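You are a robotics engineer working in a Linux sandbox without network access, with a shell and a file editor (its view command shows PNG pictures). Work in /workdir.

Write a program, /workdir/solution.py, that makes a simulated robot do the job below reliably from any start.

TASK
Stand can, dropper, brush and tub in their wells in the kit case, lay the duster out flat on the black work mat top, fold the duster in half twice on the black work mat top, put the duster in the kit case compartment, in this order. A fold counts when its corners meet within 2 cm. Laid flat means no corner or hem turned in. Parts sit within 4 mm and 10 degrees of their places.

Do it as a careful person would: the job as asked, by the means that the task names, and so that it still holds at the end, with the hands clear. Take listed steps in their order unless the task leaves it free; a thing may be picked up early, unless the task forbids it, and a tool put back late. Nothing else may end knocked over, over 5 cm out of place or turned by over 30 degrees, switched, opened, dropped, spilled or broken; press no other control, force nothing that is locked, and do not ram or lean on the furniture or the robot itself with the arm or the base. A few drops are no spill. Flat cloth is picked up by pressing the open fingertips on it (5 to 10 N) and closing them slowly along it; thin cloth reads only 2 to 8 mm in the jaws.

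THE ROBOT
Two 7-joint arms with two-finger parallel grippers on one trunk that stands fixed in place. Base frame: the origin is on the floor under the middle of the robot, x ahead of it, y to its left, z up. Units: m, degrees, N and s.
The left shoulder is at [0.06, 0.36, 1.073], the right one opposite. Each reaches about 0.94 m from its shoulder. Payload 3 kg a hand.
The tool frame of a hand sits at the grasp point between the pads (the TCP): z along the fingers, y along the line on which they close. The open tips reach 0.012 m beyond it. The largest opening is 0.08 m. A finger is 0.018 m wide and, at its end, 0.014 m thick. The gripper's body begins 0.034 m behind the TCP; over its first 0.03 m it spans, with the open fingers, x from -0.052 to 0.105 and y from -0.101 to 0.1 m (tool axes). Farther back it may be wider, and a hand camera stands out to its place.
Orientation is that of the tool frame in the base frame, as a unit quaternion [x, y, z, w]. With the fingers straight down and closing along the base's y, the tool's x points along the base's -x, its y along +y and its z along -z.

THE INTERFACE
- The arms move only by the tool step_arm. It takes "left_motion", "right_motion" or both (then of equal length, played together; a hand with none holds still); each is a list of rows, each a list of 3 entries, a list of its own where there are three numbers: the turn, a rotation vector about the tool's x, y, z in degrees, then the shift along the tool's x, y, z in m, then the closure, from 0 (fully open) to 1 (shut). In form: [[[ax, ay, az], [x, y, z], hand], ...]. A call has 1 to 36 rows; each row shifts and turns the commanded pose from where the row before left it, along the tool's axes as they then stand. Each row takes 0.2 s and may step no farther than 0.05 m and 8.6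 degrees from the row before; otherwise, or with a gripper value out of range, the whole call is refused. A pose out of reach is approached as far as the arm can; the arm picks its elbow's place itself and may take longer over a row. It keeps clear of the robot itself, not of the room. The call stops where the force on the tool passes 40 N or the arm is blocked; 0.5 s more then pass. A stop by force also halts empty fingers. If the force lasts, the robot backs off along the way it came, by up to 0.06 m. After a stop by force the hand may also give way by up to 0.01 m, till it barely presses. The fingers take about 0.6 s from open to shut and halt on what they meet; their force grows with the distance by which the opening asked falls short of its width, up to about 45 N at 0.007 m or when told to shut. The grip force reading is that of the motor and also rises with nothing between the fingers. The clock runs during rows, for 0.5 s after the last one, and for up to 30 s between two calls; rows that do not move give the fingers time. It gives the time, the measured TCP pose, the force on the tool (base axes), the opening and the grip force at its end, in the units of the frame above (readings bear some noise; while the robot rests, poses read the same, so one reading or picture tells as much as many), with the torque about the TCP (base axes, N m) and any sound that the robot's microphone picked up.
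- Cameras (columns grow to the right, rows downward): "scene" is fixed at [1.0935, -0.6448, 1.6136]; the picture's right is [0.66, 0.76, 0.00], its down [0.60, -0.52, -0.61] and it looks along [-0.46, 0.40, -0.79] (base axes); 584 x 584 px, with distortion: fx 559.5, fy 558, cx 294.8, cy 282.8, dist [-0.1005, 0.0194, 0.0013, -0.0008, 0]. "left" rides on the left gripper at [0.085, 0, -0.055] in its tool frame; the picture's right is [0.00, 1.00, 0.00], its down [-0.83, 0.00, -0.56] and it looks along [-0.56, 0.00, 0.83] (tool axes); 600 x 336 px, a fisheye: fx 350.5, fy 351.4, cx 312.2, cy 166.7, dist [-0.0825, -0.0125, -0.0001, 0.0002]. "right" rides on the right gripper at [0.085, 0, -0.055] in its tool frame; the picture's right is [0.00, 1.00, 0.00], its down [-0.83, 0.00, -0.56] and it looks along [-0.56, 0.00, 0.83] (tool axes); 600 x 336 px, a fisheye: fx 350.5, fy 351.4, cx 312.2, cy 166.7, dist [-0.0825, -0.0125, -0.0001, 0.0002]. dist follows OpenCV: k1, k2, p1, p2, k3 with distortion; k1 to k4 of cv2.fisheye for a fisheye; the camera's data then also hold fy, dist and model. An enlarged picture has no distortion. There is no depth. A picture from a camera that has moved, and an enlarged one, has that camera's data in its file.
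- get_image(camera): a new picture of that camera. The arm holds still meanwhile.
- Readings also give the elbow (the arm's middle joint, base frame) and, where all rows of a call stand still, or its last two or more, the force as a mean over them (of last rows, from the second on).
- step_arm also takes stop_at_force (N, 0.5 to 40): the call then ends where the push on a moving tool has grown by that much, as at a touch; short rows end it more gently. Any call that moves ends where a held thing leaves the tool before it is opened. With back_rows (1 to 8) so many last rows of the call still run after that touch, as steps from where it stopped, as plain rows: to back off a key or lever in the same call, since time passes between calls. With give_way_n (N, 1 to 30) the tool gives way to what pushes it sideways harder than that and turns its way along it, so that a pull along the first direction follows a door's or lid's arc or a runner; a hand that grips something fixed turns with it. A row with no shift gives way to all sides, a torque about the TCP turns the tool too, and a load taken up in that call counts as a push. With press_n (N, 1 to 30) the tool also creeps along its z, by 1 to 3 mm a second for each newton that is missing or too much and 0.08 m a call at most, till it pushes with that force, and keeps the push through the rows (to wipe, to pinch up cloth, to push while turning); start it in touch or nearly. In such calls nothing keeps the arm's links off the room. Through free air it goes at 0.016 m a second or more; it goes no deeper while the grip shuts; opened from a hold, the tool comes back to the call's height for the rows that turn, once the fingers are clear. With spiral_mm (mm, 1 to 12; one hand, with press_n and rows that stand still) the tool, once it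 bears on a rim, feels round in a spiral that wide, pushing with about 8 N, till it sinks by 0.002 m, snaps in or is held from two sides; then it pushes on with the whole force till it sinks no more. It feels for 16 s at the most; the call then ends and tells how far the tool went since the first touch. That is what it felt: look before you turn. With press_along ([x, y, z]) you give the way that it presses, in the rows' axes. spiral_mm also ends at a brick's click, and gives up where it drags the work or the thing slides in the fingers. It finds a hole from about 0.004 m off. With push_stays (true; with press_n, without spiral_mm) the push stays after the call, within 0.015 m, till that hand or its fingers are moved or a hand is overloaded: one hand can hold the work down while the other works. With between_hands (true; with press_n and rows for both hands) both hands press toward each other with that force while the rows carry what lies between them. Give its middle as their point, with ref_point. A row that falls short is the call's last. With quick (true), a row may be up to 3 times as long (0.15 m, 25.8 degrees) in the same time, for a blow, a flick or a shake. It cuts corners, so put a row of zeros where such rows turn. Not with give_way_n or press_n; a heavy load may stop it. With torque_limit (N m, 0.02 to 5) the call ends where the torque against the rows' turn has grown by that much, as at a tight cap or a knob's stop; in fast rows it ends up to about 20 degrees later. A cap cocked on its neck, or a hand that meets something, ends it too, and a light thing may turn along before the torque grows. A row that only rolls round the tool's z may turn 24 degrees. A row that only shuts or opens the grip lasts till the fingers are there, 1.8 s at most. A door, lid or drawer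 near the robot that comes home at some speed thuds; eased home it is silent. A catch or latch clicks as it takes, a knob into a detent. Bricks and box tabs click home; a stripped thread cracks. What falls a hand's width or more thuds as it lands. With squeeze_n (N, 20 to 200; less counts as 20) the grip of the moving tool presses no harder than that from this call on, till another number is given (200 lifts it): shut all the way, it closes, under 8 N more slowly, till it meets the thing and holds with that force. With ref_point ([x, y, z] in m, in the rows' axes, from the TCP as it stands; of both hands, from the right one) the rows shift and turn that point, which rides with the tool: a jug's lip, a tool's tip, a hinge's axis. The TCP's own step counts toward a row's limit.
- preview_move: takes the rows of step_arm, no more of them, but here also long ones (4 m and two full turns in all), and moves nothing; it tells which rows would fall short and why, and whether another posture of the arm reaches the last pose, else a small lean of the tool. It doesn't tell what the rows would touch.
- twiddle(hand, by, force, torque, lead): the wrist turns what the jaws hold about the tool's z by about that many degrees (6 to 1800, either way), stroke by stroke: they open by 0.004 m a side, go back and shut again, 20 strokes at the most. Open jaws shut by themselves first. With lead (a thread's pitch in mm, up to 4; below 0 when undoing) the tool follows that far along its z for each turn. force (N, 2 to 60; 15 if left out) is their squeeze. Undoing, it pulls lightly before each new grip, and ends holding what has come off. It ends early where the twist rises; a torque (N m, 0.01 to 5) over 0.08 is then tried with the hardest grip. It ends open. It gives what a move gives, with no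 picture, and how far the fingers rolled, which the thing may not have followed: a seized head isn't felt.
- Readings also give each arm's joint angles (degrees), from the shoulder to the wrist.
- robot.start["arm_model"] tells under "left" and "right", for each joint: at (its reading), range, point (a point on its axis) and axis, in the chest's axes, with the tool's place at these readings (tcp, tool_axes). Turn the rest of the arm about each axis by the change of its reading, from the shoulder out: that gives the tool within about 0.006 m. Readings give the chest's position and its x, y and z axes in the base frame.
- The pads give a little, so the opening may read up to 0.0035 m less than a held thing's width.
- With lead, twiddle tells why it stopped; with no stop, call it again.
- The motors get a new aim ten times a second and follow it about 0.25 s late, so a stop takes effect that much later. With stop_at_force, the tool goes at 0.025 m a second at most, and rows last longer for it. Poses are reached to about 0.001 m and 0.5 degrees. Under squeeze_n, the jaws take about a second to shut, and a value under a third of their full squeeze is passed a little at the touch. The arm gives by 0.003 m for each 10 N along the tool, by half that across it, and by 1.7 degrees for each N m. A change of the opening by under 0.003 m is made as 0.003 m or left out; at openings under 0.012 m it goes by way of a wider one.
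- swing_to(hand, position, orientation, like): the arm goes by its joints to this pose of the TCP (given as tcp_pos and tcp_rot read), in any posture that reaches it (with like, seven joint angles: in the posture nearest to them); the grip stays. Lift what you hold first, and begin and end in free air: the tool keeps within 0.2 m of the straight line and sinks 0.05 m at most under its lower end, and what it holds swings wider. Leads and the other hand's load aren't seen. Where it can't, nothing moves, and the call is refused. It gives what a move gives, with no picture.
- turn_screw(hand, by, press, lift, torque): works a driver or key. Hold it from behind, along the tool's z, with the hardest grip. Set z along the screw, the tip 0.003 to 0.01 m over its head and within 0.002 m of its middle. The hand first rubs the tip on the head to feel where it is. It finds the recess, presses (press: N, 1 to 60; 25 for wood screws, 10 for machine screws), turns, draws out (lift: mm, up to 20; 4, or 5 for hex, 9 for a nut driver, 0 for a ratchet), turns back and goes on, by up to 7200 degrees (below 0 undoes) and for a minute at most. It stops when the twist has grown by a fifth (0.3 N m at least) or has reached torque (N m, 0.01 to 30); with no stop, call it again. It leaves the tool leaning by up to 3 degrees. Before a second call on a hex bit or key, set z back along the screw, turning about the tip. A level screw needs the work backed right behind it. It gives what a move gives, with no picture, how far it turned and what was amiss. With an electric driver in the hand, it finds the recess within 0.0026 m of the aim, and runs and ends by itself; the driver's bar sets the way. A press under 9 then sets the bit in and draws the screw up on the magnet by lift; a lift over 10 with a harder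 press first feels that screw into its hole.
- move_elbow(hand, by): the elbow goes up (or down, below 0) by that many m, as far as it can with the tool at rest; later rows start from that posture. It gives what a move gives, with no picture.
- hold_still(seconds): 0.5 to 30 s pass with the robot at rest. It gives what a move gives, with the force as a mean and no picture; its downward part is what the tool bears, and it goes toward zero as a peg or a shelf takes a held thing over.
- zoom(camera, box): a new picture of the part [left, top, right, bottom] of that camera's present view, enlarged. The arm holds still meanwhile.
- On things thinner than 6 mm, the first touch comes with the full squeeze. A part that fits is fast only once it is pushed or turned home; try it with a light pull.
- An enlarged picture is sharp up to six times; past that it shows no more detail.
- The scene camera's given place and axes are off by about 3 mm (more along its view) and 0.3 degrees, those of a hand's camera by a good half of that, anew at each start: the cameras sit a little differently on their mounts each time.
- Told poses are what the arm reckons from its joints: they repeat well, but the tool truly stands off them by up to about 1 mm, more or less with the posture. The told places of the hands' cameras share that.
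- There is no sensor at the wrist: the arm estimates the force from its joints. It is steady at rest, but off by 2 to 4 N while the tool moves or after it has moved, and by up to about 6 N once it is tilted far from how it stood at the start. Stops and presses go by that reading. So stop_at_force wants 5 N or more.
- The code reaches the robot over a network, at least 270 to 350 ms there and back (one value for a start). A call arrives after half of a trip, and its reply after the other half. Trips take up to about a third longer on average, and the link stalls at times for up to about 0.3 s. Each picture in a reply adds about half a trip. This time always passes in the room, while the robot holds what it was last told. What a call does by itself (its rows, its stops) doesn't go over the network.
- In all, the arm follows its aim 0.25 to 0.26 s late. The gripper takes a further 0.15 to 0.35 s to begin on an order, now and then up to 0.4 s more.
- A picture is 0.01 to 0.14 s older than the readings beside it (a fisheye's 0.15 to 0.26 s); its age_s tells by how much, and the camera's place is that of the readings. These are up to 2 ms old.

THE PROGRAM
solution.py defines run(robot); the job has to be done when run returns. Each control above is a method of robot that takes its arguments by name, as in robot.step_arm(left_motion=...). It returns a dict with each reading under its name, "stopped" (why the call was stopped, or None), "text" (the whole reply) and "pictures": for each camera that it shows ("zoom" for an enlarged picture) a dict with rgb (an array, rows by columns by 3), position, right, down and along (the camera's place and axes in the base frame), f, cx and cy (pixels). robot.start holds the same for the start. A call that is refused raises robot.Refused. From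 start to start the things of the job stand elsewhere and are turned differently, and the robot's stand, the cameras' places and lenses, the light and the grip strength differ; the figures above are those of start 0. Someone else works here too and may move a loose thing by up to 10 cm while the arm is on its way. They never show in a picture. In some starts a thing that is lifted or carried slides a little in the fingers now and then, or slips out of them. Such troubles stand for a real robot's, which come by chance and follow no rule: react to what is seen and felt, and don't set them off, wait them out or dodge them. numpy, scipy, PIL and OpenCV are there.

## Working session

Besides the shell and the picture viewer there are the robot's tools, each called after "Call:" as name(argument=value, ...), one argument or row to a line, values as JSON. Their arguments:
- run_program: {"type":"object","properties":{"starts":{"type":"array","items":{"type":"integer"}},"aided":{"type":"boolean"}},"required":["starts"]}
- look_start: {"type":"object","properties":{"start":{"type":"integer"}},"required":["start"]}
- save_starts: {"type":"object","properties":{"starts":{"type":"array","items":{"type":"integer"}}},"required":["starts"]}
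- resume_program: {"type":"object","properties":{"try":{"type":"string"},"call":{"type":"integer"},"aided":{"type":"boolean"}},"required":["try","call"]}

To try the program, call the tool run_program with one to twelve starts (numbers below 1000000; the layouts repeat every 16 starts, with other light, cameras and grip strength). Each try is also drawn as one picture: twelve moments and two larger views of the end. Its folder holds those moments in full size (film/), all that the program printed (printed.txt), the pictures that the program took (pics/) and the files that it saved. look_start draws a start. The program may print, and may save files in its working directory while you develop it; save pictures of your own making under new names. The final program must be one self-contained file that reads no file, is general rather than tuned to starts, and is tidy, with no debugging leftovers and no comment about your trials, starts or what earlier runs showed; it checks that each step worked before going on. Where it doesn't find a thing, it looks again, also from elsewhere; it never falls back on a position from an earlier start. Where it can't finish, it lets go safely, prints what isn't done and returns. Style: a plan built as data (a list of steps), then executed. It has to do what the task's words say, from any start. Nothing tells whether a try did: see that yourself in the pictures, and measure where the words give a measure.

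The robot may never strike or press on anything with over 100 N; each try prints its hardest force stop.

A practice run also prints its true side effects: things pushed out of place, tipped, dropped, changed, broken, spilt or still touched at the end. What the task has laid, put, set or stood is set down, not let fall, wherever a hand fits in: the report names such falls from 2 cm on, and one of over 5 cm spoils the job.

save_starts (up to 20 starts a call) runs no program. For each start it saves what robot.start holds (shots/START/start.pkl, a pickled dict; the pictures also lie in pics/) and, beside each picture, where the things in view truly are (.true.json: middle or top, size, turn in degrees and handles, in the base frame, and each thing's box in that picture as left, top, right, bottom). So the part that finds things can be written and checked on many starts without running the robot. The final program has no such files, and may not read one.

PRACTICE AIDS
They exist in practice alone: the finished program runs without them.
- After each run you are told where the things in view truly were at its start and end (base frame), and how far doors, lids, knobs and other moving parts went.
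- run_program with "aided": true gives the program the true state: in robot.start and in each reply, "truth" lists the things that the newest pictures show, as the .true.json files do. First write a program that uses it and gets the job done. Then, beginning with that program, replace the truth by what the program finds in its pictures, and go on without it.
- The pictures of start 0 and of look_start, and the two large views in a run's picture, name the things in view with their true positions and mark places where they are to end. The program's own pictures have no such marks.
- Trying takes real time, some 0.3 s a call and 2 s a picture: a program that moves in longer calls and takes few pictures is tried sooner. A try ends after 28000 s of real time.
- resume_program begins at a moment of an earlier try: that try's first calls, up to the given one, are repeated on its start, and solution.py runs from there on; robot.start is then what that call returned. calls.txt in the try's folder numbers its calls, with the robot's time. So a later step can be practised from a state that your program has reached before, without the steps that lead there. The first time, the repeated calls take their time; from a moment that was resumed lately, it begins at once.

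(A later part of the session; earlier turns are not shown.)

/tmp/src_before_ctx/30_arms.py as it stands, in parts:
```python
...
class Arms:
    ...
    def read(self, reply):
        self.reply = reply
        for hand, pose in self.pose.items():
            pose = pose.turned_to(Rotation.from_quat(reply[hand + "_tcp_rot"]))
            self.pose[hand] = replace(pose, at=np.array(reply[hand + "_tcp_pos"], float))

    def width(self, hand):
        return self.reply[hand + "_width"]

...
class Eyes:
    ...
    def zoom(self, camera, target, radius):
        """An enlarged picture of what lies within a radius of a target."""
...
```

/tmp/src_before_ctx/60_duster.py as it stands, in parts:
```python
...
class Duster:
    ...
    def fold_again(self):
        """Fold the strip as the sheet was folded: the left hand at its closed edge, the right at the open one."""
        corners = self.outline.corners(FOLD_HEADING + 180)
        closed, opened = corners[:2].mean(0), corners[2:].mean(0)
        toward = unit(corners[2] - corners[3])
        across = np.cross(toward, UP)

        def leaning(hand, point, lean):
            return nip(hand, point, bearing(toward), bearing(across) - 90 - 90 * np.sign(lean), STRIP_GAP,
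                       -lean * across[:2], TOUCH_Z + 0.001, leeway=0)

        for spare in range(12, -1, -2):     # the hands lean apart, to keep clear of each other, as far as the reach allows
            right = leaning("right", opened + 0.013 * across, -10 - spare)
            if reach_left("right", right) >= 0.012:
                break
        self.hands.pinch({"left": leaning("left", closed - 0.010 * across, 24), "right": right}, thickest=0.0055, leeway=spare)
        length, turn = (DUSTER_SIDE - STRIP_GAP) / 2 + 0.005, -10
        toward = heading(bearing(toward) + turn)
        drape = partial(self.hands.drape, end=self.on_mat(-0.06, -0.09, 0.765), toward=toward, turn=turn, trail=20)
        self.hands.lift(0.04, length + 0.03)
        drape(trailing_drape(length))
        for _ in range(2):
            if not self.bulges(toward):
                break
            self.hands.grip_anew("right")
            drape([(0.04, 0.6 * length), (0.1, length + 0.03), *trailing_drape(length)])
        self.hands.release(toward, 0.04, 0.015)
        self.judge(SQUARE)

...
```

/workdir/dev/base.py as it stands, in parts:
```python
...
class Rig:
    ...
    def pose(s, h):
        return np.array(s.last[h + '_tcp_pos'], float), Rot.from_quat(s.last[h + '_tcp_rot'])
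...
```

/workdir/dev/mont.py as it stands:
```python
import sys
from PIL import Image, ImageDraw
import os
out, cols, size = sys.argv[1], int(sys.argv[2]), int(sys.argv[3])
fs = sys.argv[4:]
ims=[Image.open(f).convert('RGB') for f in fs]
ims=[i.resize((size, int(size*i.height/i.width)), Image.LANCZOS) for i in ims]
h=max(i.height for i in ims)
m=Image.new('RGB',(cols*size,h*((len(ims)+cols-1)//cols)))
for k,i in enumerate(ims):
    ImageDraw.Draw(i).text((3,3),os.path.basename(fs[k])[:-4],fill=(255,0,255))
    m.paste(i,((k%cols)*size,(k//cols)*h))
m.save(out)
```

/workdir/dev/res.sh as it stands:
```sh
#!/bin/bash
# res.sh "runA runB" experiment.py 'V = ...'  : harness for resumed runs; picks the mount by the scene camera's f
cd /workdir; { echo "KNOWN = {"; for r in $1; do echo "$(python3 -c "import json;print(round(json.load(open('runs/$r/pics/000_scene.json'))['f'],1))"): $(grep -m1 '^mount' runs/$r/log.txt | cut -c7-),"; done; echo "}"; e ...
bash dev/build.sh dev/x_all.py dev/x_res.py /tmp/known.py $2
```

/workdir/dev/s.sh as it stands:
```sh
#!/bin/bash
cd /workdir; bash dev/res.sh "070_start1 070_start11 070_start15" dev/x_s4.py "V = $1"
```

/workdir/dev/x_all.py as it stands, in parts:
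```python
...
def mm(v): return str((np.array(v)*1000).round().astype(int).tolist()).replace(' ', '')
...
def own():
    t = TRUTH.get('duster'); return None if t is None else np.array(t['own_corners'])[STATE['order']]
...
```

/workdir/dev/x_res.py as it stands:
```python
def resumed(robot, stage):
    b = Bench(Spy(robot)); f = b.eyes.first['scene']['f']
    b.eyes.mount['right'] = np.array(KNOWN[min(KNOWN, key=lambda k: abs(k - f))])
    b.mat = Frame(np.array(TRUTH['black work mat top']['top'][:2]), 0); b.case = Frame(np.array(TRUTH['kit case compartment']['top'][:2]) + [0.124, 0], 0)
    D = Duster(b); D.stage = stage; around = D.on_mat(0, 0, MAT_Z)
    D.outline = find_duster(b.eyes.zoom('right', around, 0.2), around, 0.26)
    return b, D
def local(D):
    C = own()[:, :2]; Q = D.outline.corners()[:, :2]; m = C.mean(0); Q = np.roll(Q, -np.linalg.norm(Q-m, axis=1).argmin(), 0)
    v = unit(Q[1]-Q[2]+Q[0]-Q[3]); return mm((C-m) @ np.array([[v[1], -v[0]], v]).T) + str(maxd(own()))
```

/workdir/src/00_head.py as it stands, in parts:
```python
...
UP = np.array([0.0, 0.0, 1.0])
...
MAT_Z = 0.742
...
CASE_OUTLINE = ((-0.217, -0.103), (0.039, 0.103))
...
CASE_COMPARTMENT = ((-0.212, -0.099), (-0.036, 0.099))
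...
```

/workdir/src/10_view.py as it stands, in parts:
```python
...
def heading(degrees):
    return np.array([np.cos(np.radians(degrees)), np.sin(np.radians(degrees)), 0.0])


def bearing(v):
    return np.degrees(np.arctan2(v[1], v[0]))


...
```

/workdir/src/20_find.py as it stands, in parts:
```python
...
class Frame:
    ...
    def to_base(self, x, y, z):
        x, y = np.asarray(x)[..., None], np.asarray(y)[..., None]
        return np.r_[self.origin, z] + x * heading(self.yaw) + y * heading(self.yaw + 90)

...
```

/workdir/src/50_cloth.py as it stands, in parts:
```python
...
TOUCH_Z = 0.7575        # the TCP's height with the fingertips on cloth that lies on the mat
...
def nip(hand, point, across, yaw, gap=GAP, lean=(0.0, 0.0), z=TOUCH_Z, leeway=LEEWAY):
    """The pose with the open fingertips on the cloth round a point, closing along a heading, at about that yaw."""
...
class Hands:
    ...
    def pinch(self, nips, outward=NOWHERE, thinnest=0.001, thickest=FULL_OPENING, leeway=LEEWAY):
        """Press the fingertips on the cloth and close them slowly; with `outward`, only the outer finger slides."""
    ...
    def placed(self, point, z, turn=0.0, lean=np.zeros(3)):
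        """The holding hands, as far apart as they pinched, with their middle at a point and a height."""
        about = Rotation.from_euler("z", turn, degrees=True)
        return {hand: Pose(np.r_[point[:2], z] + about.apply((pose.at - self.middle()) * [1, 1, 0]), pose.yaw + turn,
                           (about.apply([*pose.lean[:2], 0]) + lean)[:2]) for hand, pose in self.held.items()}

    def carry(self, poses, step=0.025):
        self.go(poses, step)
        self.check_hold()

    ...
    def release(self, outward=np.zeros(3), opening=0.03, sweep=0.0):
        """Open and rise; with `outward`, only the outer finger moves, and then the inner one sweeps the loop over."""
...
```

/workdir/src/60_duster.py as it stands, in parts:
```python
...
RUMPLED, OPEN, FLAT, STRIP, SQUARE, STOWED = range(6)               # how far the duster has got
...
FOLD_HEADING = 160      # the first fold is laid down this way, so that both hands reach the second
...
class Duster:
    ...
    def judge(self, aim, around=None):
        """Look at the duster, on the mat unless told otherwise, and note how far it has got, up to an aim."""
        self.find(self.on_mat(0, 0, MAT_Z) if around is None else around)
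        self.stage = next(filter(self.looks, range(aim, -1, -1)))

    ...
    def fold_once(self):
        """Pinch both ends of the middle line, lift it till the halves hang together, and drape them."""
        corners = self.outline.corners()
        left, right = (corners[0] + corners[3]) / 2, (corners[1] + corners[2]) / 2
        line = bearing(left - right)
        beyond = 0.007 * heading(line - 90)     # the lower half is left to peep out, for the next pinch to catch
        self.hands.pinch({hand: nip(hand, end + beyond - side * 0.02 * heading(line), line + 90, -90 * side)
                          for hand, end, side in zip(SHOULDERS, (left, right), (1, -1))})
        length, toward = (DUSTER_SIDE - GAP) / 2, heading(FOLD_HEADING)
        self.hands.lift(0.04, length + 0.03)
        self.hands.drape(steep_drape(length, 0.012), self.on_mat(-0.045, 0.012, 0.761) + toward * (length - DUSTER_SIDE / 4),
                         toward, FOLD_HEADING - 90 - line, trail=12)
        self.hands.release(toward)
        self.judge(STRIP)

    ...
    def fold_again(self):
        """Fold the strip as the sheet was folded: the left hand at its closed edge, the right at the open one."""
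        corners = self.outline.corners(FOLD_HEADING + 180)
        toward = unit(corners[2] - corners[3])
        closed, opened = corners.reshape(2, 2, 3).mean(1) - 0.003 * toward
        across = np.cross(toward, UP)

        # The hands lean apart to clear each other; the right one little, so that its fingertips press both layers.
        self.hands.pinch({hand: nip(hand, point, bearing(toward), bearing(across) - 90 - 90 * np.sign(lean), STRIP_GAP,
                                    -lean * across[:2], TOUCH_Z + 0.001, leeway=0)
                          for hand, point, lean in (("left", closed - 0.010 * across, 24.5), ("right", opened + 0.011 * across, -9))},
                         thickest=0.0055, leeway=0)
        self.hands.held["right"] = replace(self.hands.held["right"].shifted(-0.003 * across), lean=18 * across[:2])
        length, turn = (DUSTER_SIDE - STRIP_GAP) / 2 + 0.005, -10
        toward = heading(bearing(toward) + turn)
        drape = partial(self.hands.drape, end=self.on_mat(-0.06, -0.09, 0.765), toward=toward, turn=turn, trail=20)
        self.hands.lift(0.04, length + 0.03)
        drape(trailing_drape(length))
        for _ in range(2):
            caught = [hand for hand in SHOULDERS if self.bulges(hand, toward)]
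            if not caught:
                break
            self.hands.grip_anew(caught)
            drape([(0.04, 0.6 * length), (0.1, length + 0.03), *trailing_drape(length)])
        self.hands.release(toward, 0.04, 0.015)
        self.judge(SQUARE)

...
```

```bash
cd /workdir; for r in 080_start96 080_start105; do awk '/===== fold the duster again/{f=1} f' runs/$r/log.txt | grep -v "^REC\|JUDGE" | head -22 | cut -c1-290; done; grep -n "def match_pattern" -A40 src/20_find.py;  grep -n "def follow_case" -A22 src/20_find.py
```

```text
===== fold the duster again call 131
#132 t=289.6 real=460 l28,r28   | l [0.6317,-0.1695,0.7832] F[2.5,0.7,-0.5] w0.0601 g0.0 J[38,57,6,81,-38,25,58] | r [0.7393,-0.1929,0.7814] F[0.8,-1.4,-1.8] w0.0611 g0.1 J[19,54,-9,79,14,56,-160]
#133 t=292.5 real=465 l4,r4,stop_at_force=7   | l [0.6316,-0.1697,0.761] F[0.0,0.0,-0.3] w0.0601 g0.1 J[39,60,5,79,-38,24,58] | r [0.7398,-0.1932,0.76] F[-1.0,1.4,0.6] w0.0592 g0.1 J[19,56,-8,78,14,55,-160]
#134 t=305.9 real=500 l18,r18,press_n=7,press_along=[0.29008508378233316, 0.000941738438831214, 0.9570003956612085]   | l [0.6334,-0.1712,0.7576] F[1.6,-2.2,6.2] w0.0058 g2.7 J[40,60,4,78,-38,24,58] | r [0.7413,-0.1933,0.759] F[-0.8,0.5,6.9] w0.0106 g22.8 J[19,56,-8,78,13,55,-160]
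#135 t=309.4 real=510 l8,r8   | l [0.6336,-0.1702,0.7593] F[1.0,-0.1,0.1] w0.0037 g22.8 J[39,60,4,78,-37,24,58] | r [0.7402,-0.1934,0.7592] F[2.2,0.2,2.4] w0.0106 g21.6 J[19,56,-8,78,13,55,-160]
#136 t=312.2 real=516 r8   | r [0.74,-0.1935,0.7621] F[0.4,0.4,-2.3] w0.0104 g21.9 J[19,56,-8,78,13,55,-160]
#137 t=320.1 real=534 r8   | r [0.7399,-0.1933,0.7631] F[0.2,0.4,-1.8] w0.0098 g23.1 J[19,56,-8,78,13,55,-159]
#138 t=323.9 real=543 r8   | r [0.7398,-0.1932,0.7622] F[0.3,0.5,-1.4] w0.0098 g23.0 J[19,56,-8,78,13,55,-159]
TROUBLE the right hand has pinched 9.8 mm of cloth
===== recover fold the duster again call 138
#139 hold_still seconds=0.5
#140 t=326.3 real=551 l1,r1   | l [0.6331,-0.1701,0.7603] F[1.0,-0.2,0.7] w0.0037 g23.4 J[39,60,5,78,-37,24,58] | r [0.7398,-0.1932,0.7605] F[0.3,0.6,-1.4] w0.0098 g22.4 J[19,56,-8,78,13,55,-159]
#141 t=331.0 real=565 l14,r14,press_n=6,press_along=[0.28614703887034293, 0.0005512987009743571, 0.9581855604294384]   | l [0.6338,-0.1717,0.7572] F[0.8,-0.9,6.4] w0.0626 g0.1 J[39,61,4,78,-37,24,58] | r [0.7425,-0.1938,0.7587] F[1.0,-1.4,7.5] w0.0626 g0.1 J[18,56,-7,77,13,55,-159]
#142 t=332.9 real=568 l3,r3   | l [0.6345,-0.1703,0.8522] F[2.4,-1.9,-0.2] w0.0629 g0.0 J[40,49,4,84,-30,28,52] | r [0.7419,-0.1936,0.8541] F[0.4,0.1,0.0] w0.0634 g0.0 J[18,47,-7,80,10,62,-158]
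#143 t=336.1 real=571 l28,r28   | l [0.635,-0.1702,0.8772] F[0.6,0.1,-0.9] w0.0629 g0.1 J[92,83,-76,80,81,54,-1] | r [0.7413,-0.1942,0.8913] F[1.3,-0.3,-1.3] w0.0634 g0.0 J[18,43,-7,80,10,66,-157]
    extra {'left hand out of reach, approached as far as the arm can': 'row 1 (row 1: the arm would meet the other arm; short by 0.013 m and 0.0 degrees)'}
===== recover fold the duster again call 143
#144 hold_still seconds=0.5
#145 t=339.1 real=574 l28,r28   | l [0.6348,-0.1702,0.8929] F[0.5,-0.8,0.8] w0.0398 g0.1 J[93,81,-77,81,79,54,-1] | r [0.7417,-0.194,0.9113] F[1.5,1.0,-0.6] w0.0403 g0.0 J[18,42,-7,79,9,68,-157]
    extra {'left hand out of reach, approached as far as the arm can': 'row 1 (row 1: the arm would meet the other arm; short by 0.011 m and 0.0 degrees)'}
===== recover fold the duster again call 145
#146 hold_still seconds=0.5
===== fold the duster again call 129
#130 t=268.9 real=410 l27,r27   | l [0.6349,-0.1625,0.7828] F[-0.2,-0.9,2.8] w0.0583 g0.0 J[36,56,7,82,-37,22,50] | r [0.7439,-0.1978,0.7823] F[0.1,0.5,-0.1] w0.0587 g0.0 J[21,54,-12,78,18,57,-156]
#131 t=270.6 real=412 l4,r4,stop_at_force=7   | l [0.6359,-0.1622,0.761] F[0.7,-0.9,0.3] w0.0583 g0.0 J[37,59,6,80,-37,21,50] | r [0.7446,-0.1979,0.7599] F[1.0,-0.3,0.8] w0.0587 g0.0 J[21,57,-11,77,18,55,-157]
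#132 t=276.2 real=427 l18,r18,press_n=7,press_along=[0.288532057487648, 0.0011073293367564463, 0.9574695951432006]   | l [0.6378,-0.1636,0.7585] F[0.6,0.0,7.8] w0.0032 g29.1 J[37,60,6,80,-37,20,51] | r [0.7458,-0.1975,0.7584] F[-2.3,1.5,6.8] w0.0103 g28.3 J[20,57,-11,77,18,55,-156]
#133 t=278.7 real=433 r8   | r [0.7451,-0.1985,0.7596] F[0.1,-0.7,-0.2] w0.0099 g28.1 J[20,57,-11,78,18,55,-156]
#134 t=281.1 real=439 r8   | r [0.7456,-0.1982,0.7626] F[-0.6,-1.0,-0.2] w0.0099 g28.1 J[20,56,-11,77,17,55,-156]
#135 t=284.2 real=446 r8   | r [0.7453,-0.1981,0.7631] F[-0.6,-1.1,-0.1] w0.0101 g24.5 J[20,56,-11,78,17,55,-156]
#136 t=287.8 real=454 r8   | r [0.7449,-0.1979,0.7626] F[-1.0,-0.6,-0.6] w0.0097 g28.2 J[20,56,-11,78,17,55,-156]
TROUBLE the right hand has pinched 9.7 mm of cloth
===== recover fold the duster again call 136
#137 hold_still seconds=0.5
#138 t=290.2 real=460 l1,r1   | l [0.6375,-0.1632,0.7586] F[1.2,-1.7,3.7] w0.0032 g28.8 J[37,60,6,80,-37,20,51] | r [0.745,-0.198,0.7601] F[-0.2,-1.9,1.0] w0.0097 g28.9 J[20,57,-11,78,17,55,-156]
#139 t=299.3 real=480 l14,r14,press_n=6,press_along=[0.287990199524835, 0.002335776822604287, 0.9576305076198652]   | l [0.637,-0.1632,0.7585] F[-1.8,0.3,5.7] w0.0628 g0.1 J[37,60,6,80,-37,21,51] | r [0.7468,-0.198,0.7586] F[0.6,0.8,6.1] w0.0623 g0.1 J[20,57,-10,76,17,55,-156]
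#140 t=300.7 real=483 l3,r3   | l [0.6372,-0.1626,0.8547] F[1.2,-1.6,2.0] w0.0634 g0.1 J[35,48,9,86,-34,27,47] | r [0.7458,-0.1979,0.8547] F[0.3,-0.5,-2.1] w0.0628 g0.1 J[20,47,-10,80,14,62,-155]
#141 t=302.5 real=484 l27,r27   | l [0.6376,-0.1621,0.8821] F[0.0,0.3,1.9] w0.0634 g0.1 J[34,45,10,87,-33,29,45] | r [0.7456,-0.1982,0.8916] F[-0.6,0.4,0.1] w0.0628 g0.1 J[21,44,-12,80,15,65,-155]
    extra {'left hand out of reach, approached as far as the arm can': 'row 1 (row 1: the arm would meet the other arm; short by 0.011 m and 0.0 degrees)'}
===== recover fold the duster again call 141
#142 hold_still seconds=0.5
#143 t=306.2 real=487 l26,r26   | l [0.6375,-0.1621,0.9031] F[0.2,-0.4,2.8] w0.0403 g0.1 J[34,43,11,87,-32,30,44] | r [0.7459,-0.1976,0.931] F[-0.8,-1.2,-0.8] w0.04 g0.1 J[21,41,-12,78,14,69,-154]
    extra {'left hand out of reach, approached as far as the arm can': 'row 1 (row 1: the arm would meet the other arm; short by 0.027 m and 0.0 degrees)'}
===== recover fold the duster again call 143
#144 hold_still seconds=0.5
48:def match_pattern(view, image, z, pattern, radius, yaws, step):
49-    """The frame at which a level pattern (values and mask over its own x, y) fits an image best, and the fit."""
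50-    plane = grid(np.subtract(BENCH[0], 0.1), np.add(BENCH[1], 0.1), step, z)
51-    flat = view.sample(plane, image)
52-    cells = grid((-radius, -radius), (radius + step / 2, radius + step / 2), step, z)
53-    middle = len(cells) // 2
54-    best = (None, -1.0)
55-    for yaw in yaws:
56-        values, mask = pattern(Frame(np.zeros(2), yaw).from_base(cells))
57-        mask = (mask / mask.sum()).astype(np.float32)
58-        values = values - (values * mask).sum()
59-        values = (values / np.sqrt((values ** 2 * mask).sum()) * mask).astype(np.float32)
60-        product, mean, square = (cv2.matchTemplate(a, b, cv2.TM_CCORR)
61-                                 for a, b in ((flat, values), (flat, mask), (flat ** 2, mask)))
62-        fit = product / np.sqrt(np.maximum(square - mean ** 2, 0) + 0.003)
63-        i, j = np.unravel_index(fit.argmax(), fit.shape)
64-        if fit[i, j] > best[1]:
65-            best = (Frame(plane[i + middle, j + middle, :2], float(yaw)), float(fit[i, j]))
66-    return best
67-
68-
69-def find_case(view):
70-    """The case, roughly, by its pale block with the four dark wells."""
71-    def pattern(xy):
72-        values = within(xy, CASE_BLOCK).astype(float)
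73-        for part in PARTS:
74-            values[np.hypot(xy[..., 0], xy[..., 1] - part.well_y) < part.well_radius] = 0
75-        return values, within(xy, ((-0.075, -0.103), CASE_OUTLINE[1]))
76-
77-    brightness = np.log(view.rgb.mean(-1) + 8)
78-    case, fit = match_pattern(view, brightness, CASE_BLOCK_Z, pattern, 0.132, range(-180, 180, 6), 0.003)
79-    return case if fit > 0.45 else None
80-
81-
82-def follow_case(view, case):
83-    """The case, roughly, by its outline on the green table, whatever it holds."""
84-    def pattern(xy):
85-        xy = xy + middle
86-        return within(xy, CASE_OUTLINE).astype(float), within(xy, CASE_OUTLINE, -0.025) & ~within(xy, CASE_OUTLINE, 0.03)
87-
88-    middle = np.mean(CASE_OUTLINE, 0)
82:def follow_case(view, case):
83-    """The case, roughly, by its outline on the green table, whatever it holds."""
84-    def pattern(xy):
85-        xy = xy + middle
86-        return within(xy, CASE_OUTLINE).astype(float), within(xy, CASE_OUTLINE, -0.025) & ~within(xy, CASE_OUTLINE, 0.03)
87-
88-    middle = np.mean(CASE_OUTLINE, 0)
89-    found, fit = match_pattern(view, -colour_map(view, "table"), CASE_RIM_Z, pattern, 0.201,
90-                               case.yaw + np.arange(-30, 31, 2), 0.003)
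91-    return replace(found, origin=found.to_base(*-middle, 0)[:2]) if fit > 0.6 else None
92-
93-
94-def find_mat(view):
95-    """The mat, roughly: a dark square on the green table."""
96-    def pattern(xy):
97-        size = np.abs(xy).max(-1)
98-        return (size < MAT_SIDE / 2).astype(float), (size < MAT_SIDE / 2 + 0.02) & (size > MAT_SIDE / 2 - 0.04)
99-
100-    darkness = colour_map(view, "mat") - colour_map(view, "table")
101-    mat, fit = match_pattern(view, darkness, MAT_Z, pattern, 0.272, range(-45, 45, 3), 0.004)
102-    return mat if fit > 0.5 else None
103-
104-
```

```bash
cd /workdir; python3 dev/sq.py 3 380 4 080_start96 080_start105 080_start100 080_start101; cp /tmp/m.png /tmp/a.png; python3 dev/sq.py 4 380 4 080_start100 080_start101 070_start4 070_start5; python3 -c "
import cv2,numpy as np
cv2.imwrite('/tmp/m.png',np.vstack([cv2.imread('/tmp/a.png'),cv2.imread('/tmp/m.png')]))"
```

```text
(no output)
```

View /tmp/m.png

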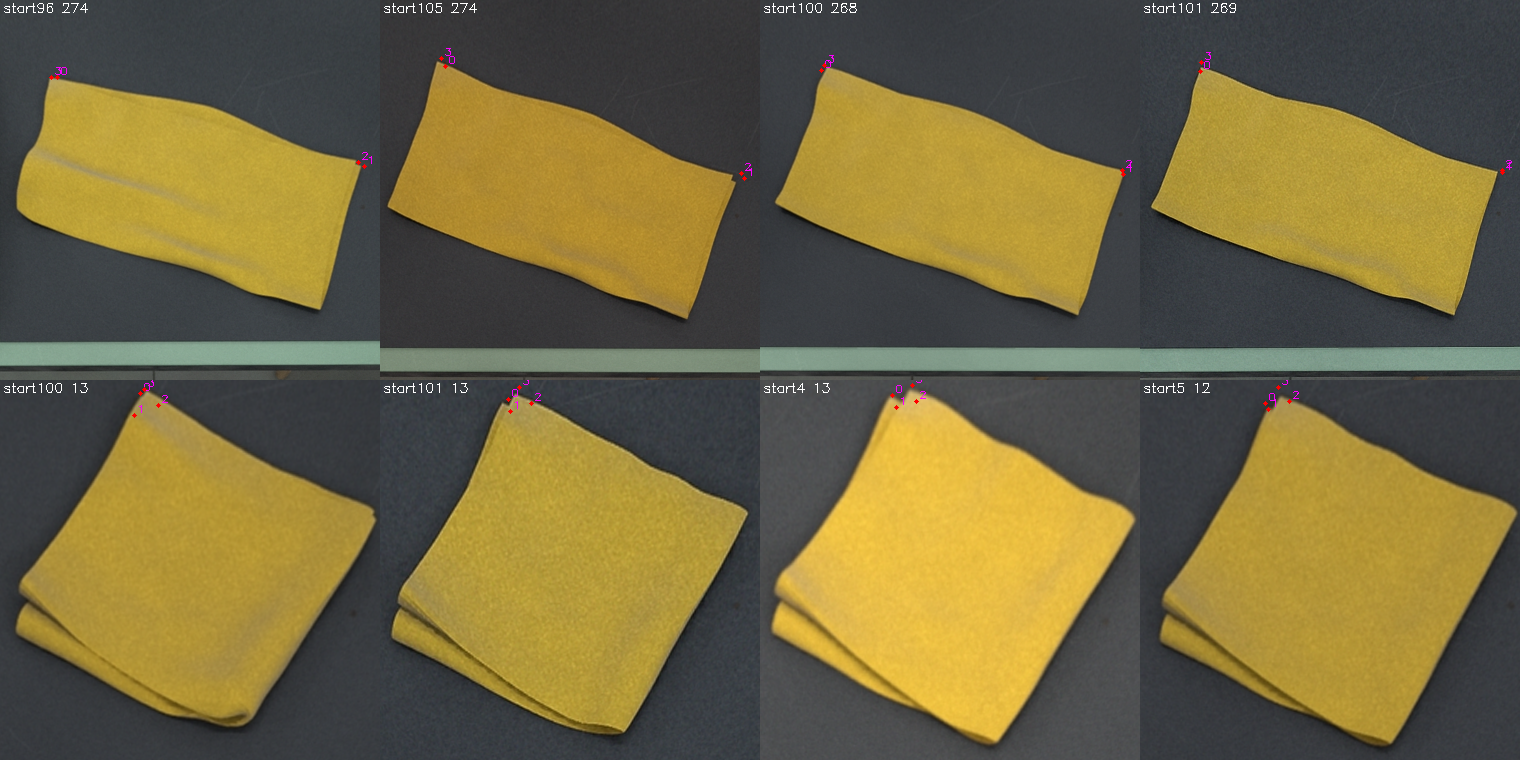

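```bash
cd /workdir; python3 - <<'E'
p='src/60_duster.py'; s=open(p).read()
s=s.replace('''        beyond = 0.007 * heading(line - 90)     # the lower half is left to peep out, for the next pinch to catch
        self.hands.pinch({hand: nip(hand, end + beyond - side * 0.02 * heading(line), line + 90, -90 * side)
''','''        self.hands.pinch({hand: nip(hand, end + 0.001 * heading(line - 90) - side * 0.02 * heading(line), line + 90, -90 * side)
''')
s=s.replace('''        closed, opened = corners.reshape(2, 2, 3).mean(1) - 0.003 * toward
''','''        closed, opened = corners[:2].mean(0), corners[2:].mean(0)
''')
s=s.replace("opened + 0.011 * across, -9","opened + 0.013 * across, -9")
open(p,'w').write(s)
E
cat >> dev/x_s4.py <<'E'
def stow4(self, depth=0.019, clear=0.006, lean=8, stations=None, trace=True, step=0.011, first=(0.02, 0.775)):
    case, rim, middle, H, A = self.bench.case, self.outline.rim, self.outline.middle, self.hands, self.arms
    corners = self.outline.corners(FOLD_HEADING - 90)
    out, along = heading(bearing(corners[0] - corners[1]) + 90), heading(case.yaw - 90)
    edge = middle + out * ((rim - middle) @ out)[np.abs(np.cross(rim - middle, out)[:, 2]) < 0.012].max()
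    x, wall = np.mean(CASE_COMPARTMENT, 0)[0] + 0.004, CASE_OUTLINE[1][1]
    gap = depth + clear; C0 = own()
    def show(o):
        self.eyes.zoom('scene', A.pose['right'].at - 0.04 * o, 0.11); C = own()[::-1]; d = C - C[2]
        print(mm(d @ -o), mm(d @ np.cross(UP, o)), mm(C[:, 2] - MAT_Z), '|', end=' ')
    if trace: show(out)
    H.pinch({"right": nip("right", edge + (clear - gap / 2) * out, bearing(out), -30, gap, -lean * out[:2], TOUCH_Z + 0.002)}, {"right": out})
    print(f"w{A.width('right')*1e3:.1f}")
    if trace: show(out); print('pushed', mm((own() - C0)[::-1] @ -out))
    turn = (bearing(along) - bearing(out) + 180) % 360 - 180
    stations = stations or ((0.11, 0.785, 0), (0.07, 0.815, -8), (0.035, 0.835, -12), (-0.02, 0.835, -12), (-0.08, 0.815, -8), (-0.125, 0.785, 0), (-0.158, 0.765, 8))
    way = [H.placed(H.middle() + first[0] * out, first[1])] + [H.placed(case.to_base(x, wall + y, 0), z, turn, lean * along) for y, z, lean in stations]
    if trace:
        for k, at in enumerate(way): H.carry([at], step=step); show(along if k else out)
    else: H.carry(way, step=step)
    H.release(opening=0.022)
    self.judge(STOWED, case.to_base(x, 0, MAT_Z))
def run(robot):
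    b, D = resumed(robot, SQUARE); a = local(D)
    stow4(D, **V); print(a, local(D), D.stage, round(D.outline.share, 3))
E
bash dev/s.sh "dict()"
```

```text
(no output)
```

Call:
resume_program(
  try="070_start1",
  call=148,
  aided=true,
)

```text
start 1: the program ran to its end; ended at 355 s after 28 calls; force stops 0; side effects: none; picture: runs/081_start1/film.png
truly, at the start (base frame, m): spray can middle [0.773, -0.356, 0.794], turned -177.0 degrees; oil dropper middle [0.687, -0.364, 0.777], turned 154.0 degrees; dusting brush middle [0.614, -0.33, 0.786], turned 77.0 degrees; swab tub middle [0.942, -0.356, 0.779], turned -161.0 degrees; duster middle [0.738, 0.13, 0.756], its own corners [[0.653, 0.221, 0.746], [0.634, 0.039, 0.745], [0.844, 0.04, 0.745], [0.845, 0.221, 0.745]], 54% lying open; black work mat top top [0.78, -0.145, 0.742], turned -90.0 degrees; kit case compartment top [0.725, -0.517, 0.744], turned -90.0 degrees; rag dish middle [0.74, 0.13, 0.751], turned -90.0 degrees; new battery middle [0.67, 0.288, 0.771], turned -82.0 degrees; kit case middle [0.76, -0.517, 0.757], turned -90.0 degrees; thick lens middle [0.768, 0.36, 0.85], turned -90.0 degrees
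truly, at the end (base frame, m): spray can middle [0.851, -0.447, 0.798], turned -177.0 degrees; oil dropper middle [0.851, -0.492, 0.781], turned 136.0 degrees; dusting brush middle [0.849, -0.533, 0.789], turned 118.0 degrees; swab tub middle [0.85, -0.588, 0.783], turned -120.0 degrees; duster middle [0.727, -0.512, 0.749], its own corners [[0.793, -0.449, 0.745], [0.785, -0.449, 0.745], [0.783, -0.441, 0.747], [0.778, -0.434, 0.749]], 27% lying open; black work mat top top [0.78, -0.145, 0.742], turned -90.0 degrees; kit case compartment top [0.725, -0.518, 0.744], turned -90.0 degrees; new battery middle [0.67, 0.288, 0.771], turned -82.0 degrees; thick lens middle [0.768, 0.36, 0.85], turned -90.0 degrees; reflector cup middle [0.768, 0.36, 0.833], turned -90.0 degrees; lantern head middle [0.768, 0.36, 0.825], turned -90.0 degrees; light puck middle [0.768, 0.36, 0.826], turned -90.0 degrees; rag dish middle [0.74, 0.13, 0.751], turned -90.0 degrees; lantern body middle [0.768, 0.36, 0.769], turned -90.0 degrees
[12,7,0,10] [-3,-1,0,7] [3,3,1,2] | w2.0
[13,7,0,6] [-4,-1,0,7] [3,3,1,3] | pushed [12,11,11,7]
[12,7,0,3] [-5,-1,0,5] [3,3,1,3] | [14,8,0,3] [-4,-1,0,4] [3,3,1,3] | [14,8,0,4] [-5,-2,0,5] [3,3,1,4] | [15,8,0,5] [-4,-1,0,5] [3,3,1,3] | [16,9,0,5] [-5,-1,0,5] [1,0,-1,1] | [18,9,0,7] [-7,-1,0,8] [-1,-1,-1,9] | [7,7,0,1] [-8,-2,0,9] [26,10,3,9] | [16,9,0,1] [-7,-2,0,8] [7,5,3,3] | [[6,2],[-1,-7],[-2,0],[-4,5]]13 [[7,-7],[-1,-6],[-1,2],[-5,10]]22 5 0.264
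```

```bash
cd /workdir; python3 dev/mont.py /tmp/m.png 5 300 $(ls runs/081*/pics/*zoom.png | tail -11 | head -10)
```

```text
(no output)
```

View /tmp/m.png

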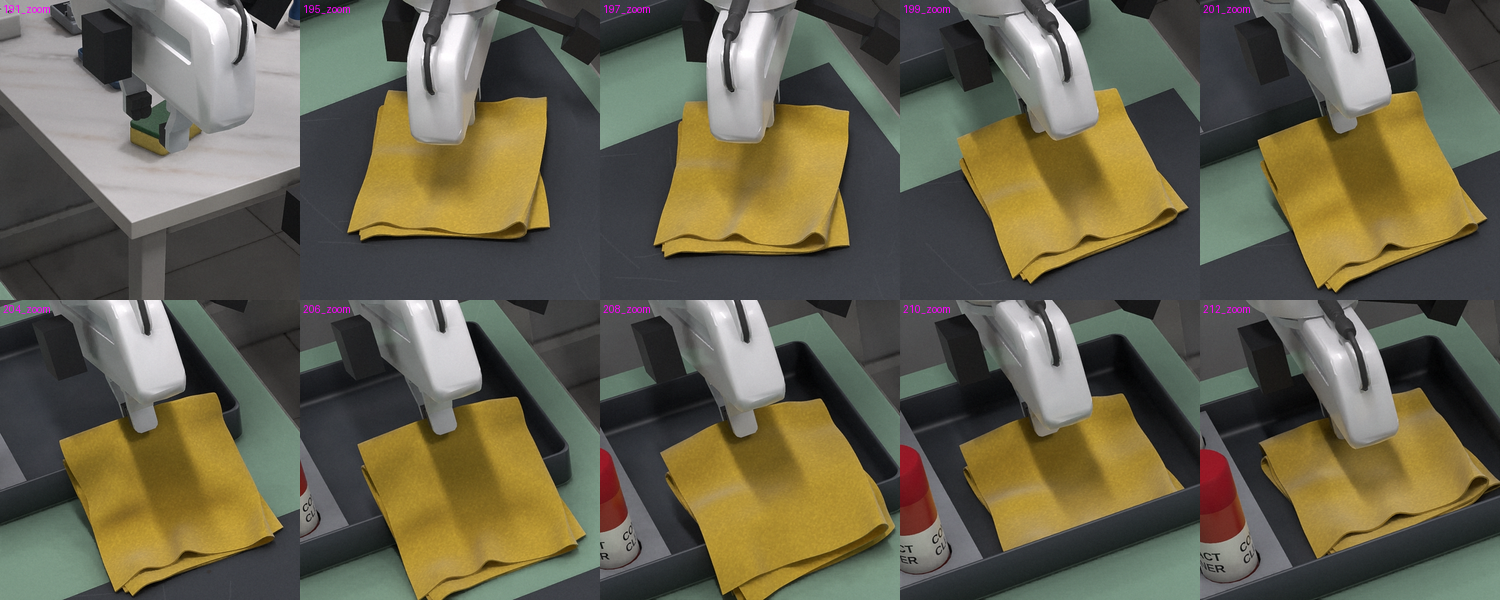

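```bash
cd /workdir && wc -l src/*.py && cat src/00_head.py src/10_view.py
```

```text
   75 src/00_head.py
   70 src/10_view.py
  289 src/20_find.py
   60 src/25_outline.py
  214 src/30_arms.py
  451 src/40_parts.py
  189 src/50_cloth.py
  232 src/60_duster.py
   60 src/80_plan.py
 1640 total
"""Pack the cleaning kit: stand four parts in their wells, spread the duster, fold it twice and stow it."""
from collections import Counter
from collections.abc import Callable
from contextlib import suppress
from dataclasses import dataclass, replace
from functools import partial
from itertools import product

import cv2
import numpy as np
from scipy import ndimage
from scipy.optimize import least_squares
from scipy.spatial import cKDTree
from scipy.spatial.transform import Rotation

UP = np.array([0.0, 0.0, 1.0])

# ---------------------------------------------------------------- what the things are like (m)

TABLE_Z = 0.740
MAT_Z = 0.742
MAT_SIDE = 0.34
BENCH = ((0.45, -0.85), (1.15, 0.45))       # the stretch of table within the arms' range

# The case's frame: origin in the middle of the row of wells, x away from the compartment.
CASE_FLOOR_Z, CASE_BLOCK_Z, CASE_RIM_Z = 0.744, 0.7695, 0.774
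CASE_OUTLINE = ((-0.217, -0.103), (0.039, 0.103))
CASE_BLOCK = ((-0.035, -0.099), (0.035, 0.099))
CASE_COMPARTMENT = ((-0.212, -0.099), (-0.036, 0.099))


@dataclass(frozen=True)
class Part:
    """A round part. Heights count from its foot."""
    name: str
    rings: tuple        # (height, radius) at each corner of its outline and each change of colour
    bands: tuple        # (from, to, colour)
    grip_height: float
    grip_width: float
    well_y: float
    well_radius: float

    @property
    def height(self):
        return self.rings[-1][0]

    @property
    def radius(self):
        return max(r for _, r in self.rings)

    def radius_at(self, height):
        return np.interp(height, *zip(*self.rings))


CAN = Part(
    "can", rings=((.002, .0179), (.0243, .0178), (.0588, .0178), (.0833, .0182), (.106, .0183), (.108, .0171)),
    bands=((.005, .021, "red"), (.027, .056, "label"), (.062, .104, "red")),
    grip_height=0.094, grip_width=0.037, well_y=0.0715, well_radius=0.0194)
DROPPER = Part(
    "dropper", rings=((.002, .0101), (.0129, .0100), (.031, .0101), (.043, .0102), (.046, .0102), (.0505, .0069),
                      (.0593, .007), (.0626, .0029), (.074, .0015)),
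    bands=((.004, .011, "leaf"), (.015, .029, "label"), (.033, .041, "leaf"), (.045, .048, "label"),
           (.053, .061, "leaf")),
    grip_height=0.050, grip_width=0.020, well_y=0.0265, well_radius=0.0114)
BRUSH = Part(
    "brush", rings=((0, .014), (.031, .0139), (.048, .0116), (.057, .0118), (.083, .0145), (.090, .010)),
    bands=((.004, .044, "wood"), (.061, .088, "black")),
    grip_height=0.079, grip_width=0.028, well_y=-0.0145, well_radius=0.0149)
TUB = Part(
    "tub", rings=((0, .0227), (.018, .0226), (.0458, .0227), (.065, .0235), (.0766, .0236)),
    bands=((.003, .015, "blue"), (.021, .043, "label"), (.049, .062, "blue"), (.067, .075, "label")),
    grip_height=0.066, grip_width=0.047, well_y=-0.0685, well_radius=0.0244)
PARTS = (CAN, DROPPER, BRUSH, TUB)


# ---------------------------------------------------------------- pictures

class View:
    """A picture with its camera. `mount` corrects the camera's seat: a turn, then a shift, in its own axes."""

    def __init__(self, picture, mount=None):
        self.picture = picture
        self.rgb = picture["rgb"].astype(np.float32)
        self.focal = np.array([picture["f"], picture.get("fy", picture["f"])], float)
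        self.middle = np.array([picture["cx"], picture["cy"]], float)
        self.dist = picture.get("dist")
        self.fisheye = picture.get("model") == "fisheye"
        self.seat(mount)

    def seat(self, mount):
        told = np.array([self.picture[k] for k in ("right", "down", "along")], float).T
        self.axes, self.origin = told, np.array(self.picture["position"], float)
        if mount is not None:
            self.axes = told @ Rotation.from_rotvec(mount[:3]).as_matrix()
            self.origin = self.origin + told @ mount[3:]

    def project(self, points):
        """Pixels of points (..., 3); far outside the picture for what the lens cannot see."""
        local = (np.asarray(points, float) - self.origin) @ self.axes
        flat = local[..., :2] / np.maximum(local[..., 2:], 1e-6)
        r2 = (flat ** 2).sum(-1, keepdims=True)
        k = self.dist
        if k is not None and self.fisheye:
            r = np.sqrt(r2) + 1e-12
            t = np.arctan(r)
            flat = flat * t * np.polyval([k[3], k[2], k[1], k[0], 1], t * t) / r
        elif k is not None:
            tangential = np.array([k[3], k[2]])
            flat = flat * (np.polyval([k[4], k[1], k[0], 1], r2) + 2 * (flat @ tangential)[..., None]) + r2 * tangential
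        return np.where(r2 < (6.0 if self.fisheye else 2.0), self.middle + self.focal * flat, -1e4)

    def shows(self, points, border=1):
        pixels = self.project(points)
        return ((pixels >= border) & (pixels <= np.array(self.rgb.shape[1::-1]) - 1 - border)).all(-1)

    def sample(self, points, image=None):
        """The picture (or a map of its size) at points; zero outside."""
        image = self.rgb if image is None else image
        pixels = self.project(points).astype(np.float32)
        listed = pixels.reshape(-1, 2)
        padded = np.resize(listed, (len(listed) // 512 + 1, 512, 2))
        values = cv2.remap(image, padded, None, cv2.INTER_LINEAR)
        return values.reshape(-1, *image.shape[2:])[:len(listed)].reshape(pixels.shape[:-1] + image.shape[2:])


def grid(low, high, step, z):
    """Points of a level plane; the first index runs along x, the second along y."""
    x, y = np.meshgrid(*(np.arange(a, b, step) for a, b in zip(low, high)), indexing="ij")
    return np.stack([x, y, np.full_like(x, z)], -1)


def heading(degrees):
    return np.array([np.cos(np.radians(degrees)), np.sin(np.radians(degrees)), 0.0])


def bearing(v):
    return np.degrees(np.arctan2(v[1], v[0]))


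def unit(v):
    return v / max(np.linalg.norm(v), 1e-12)


def ramp(x, low, high):
    return np.clip((x - low) / (high - low), 0.0, 1.0)
```

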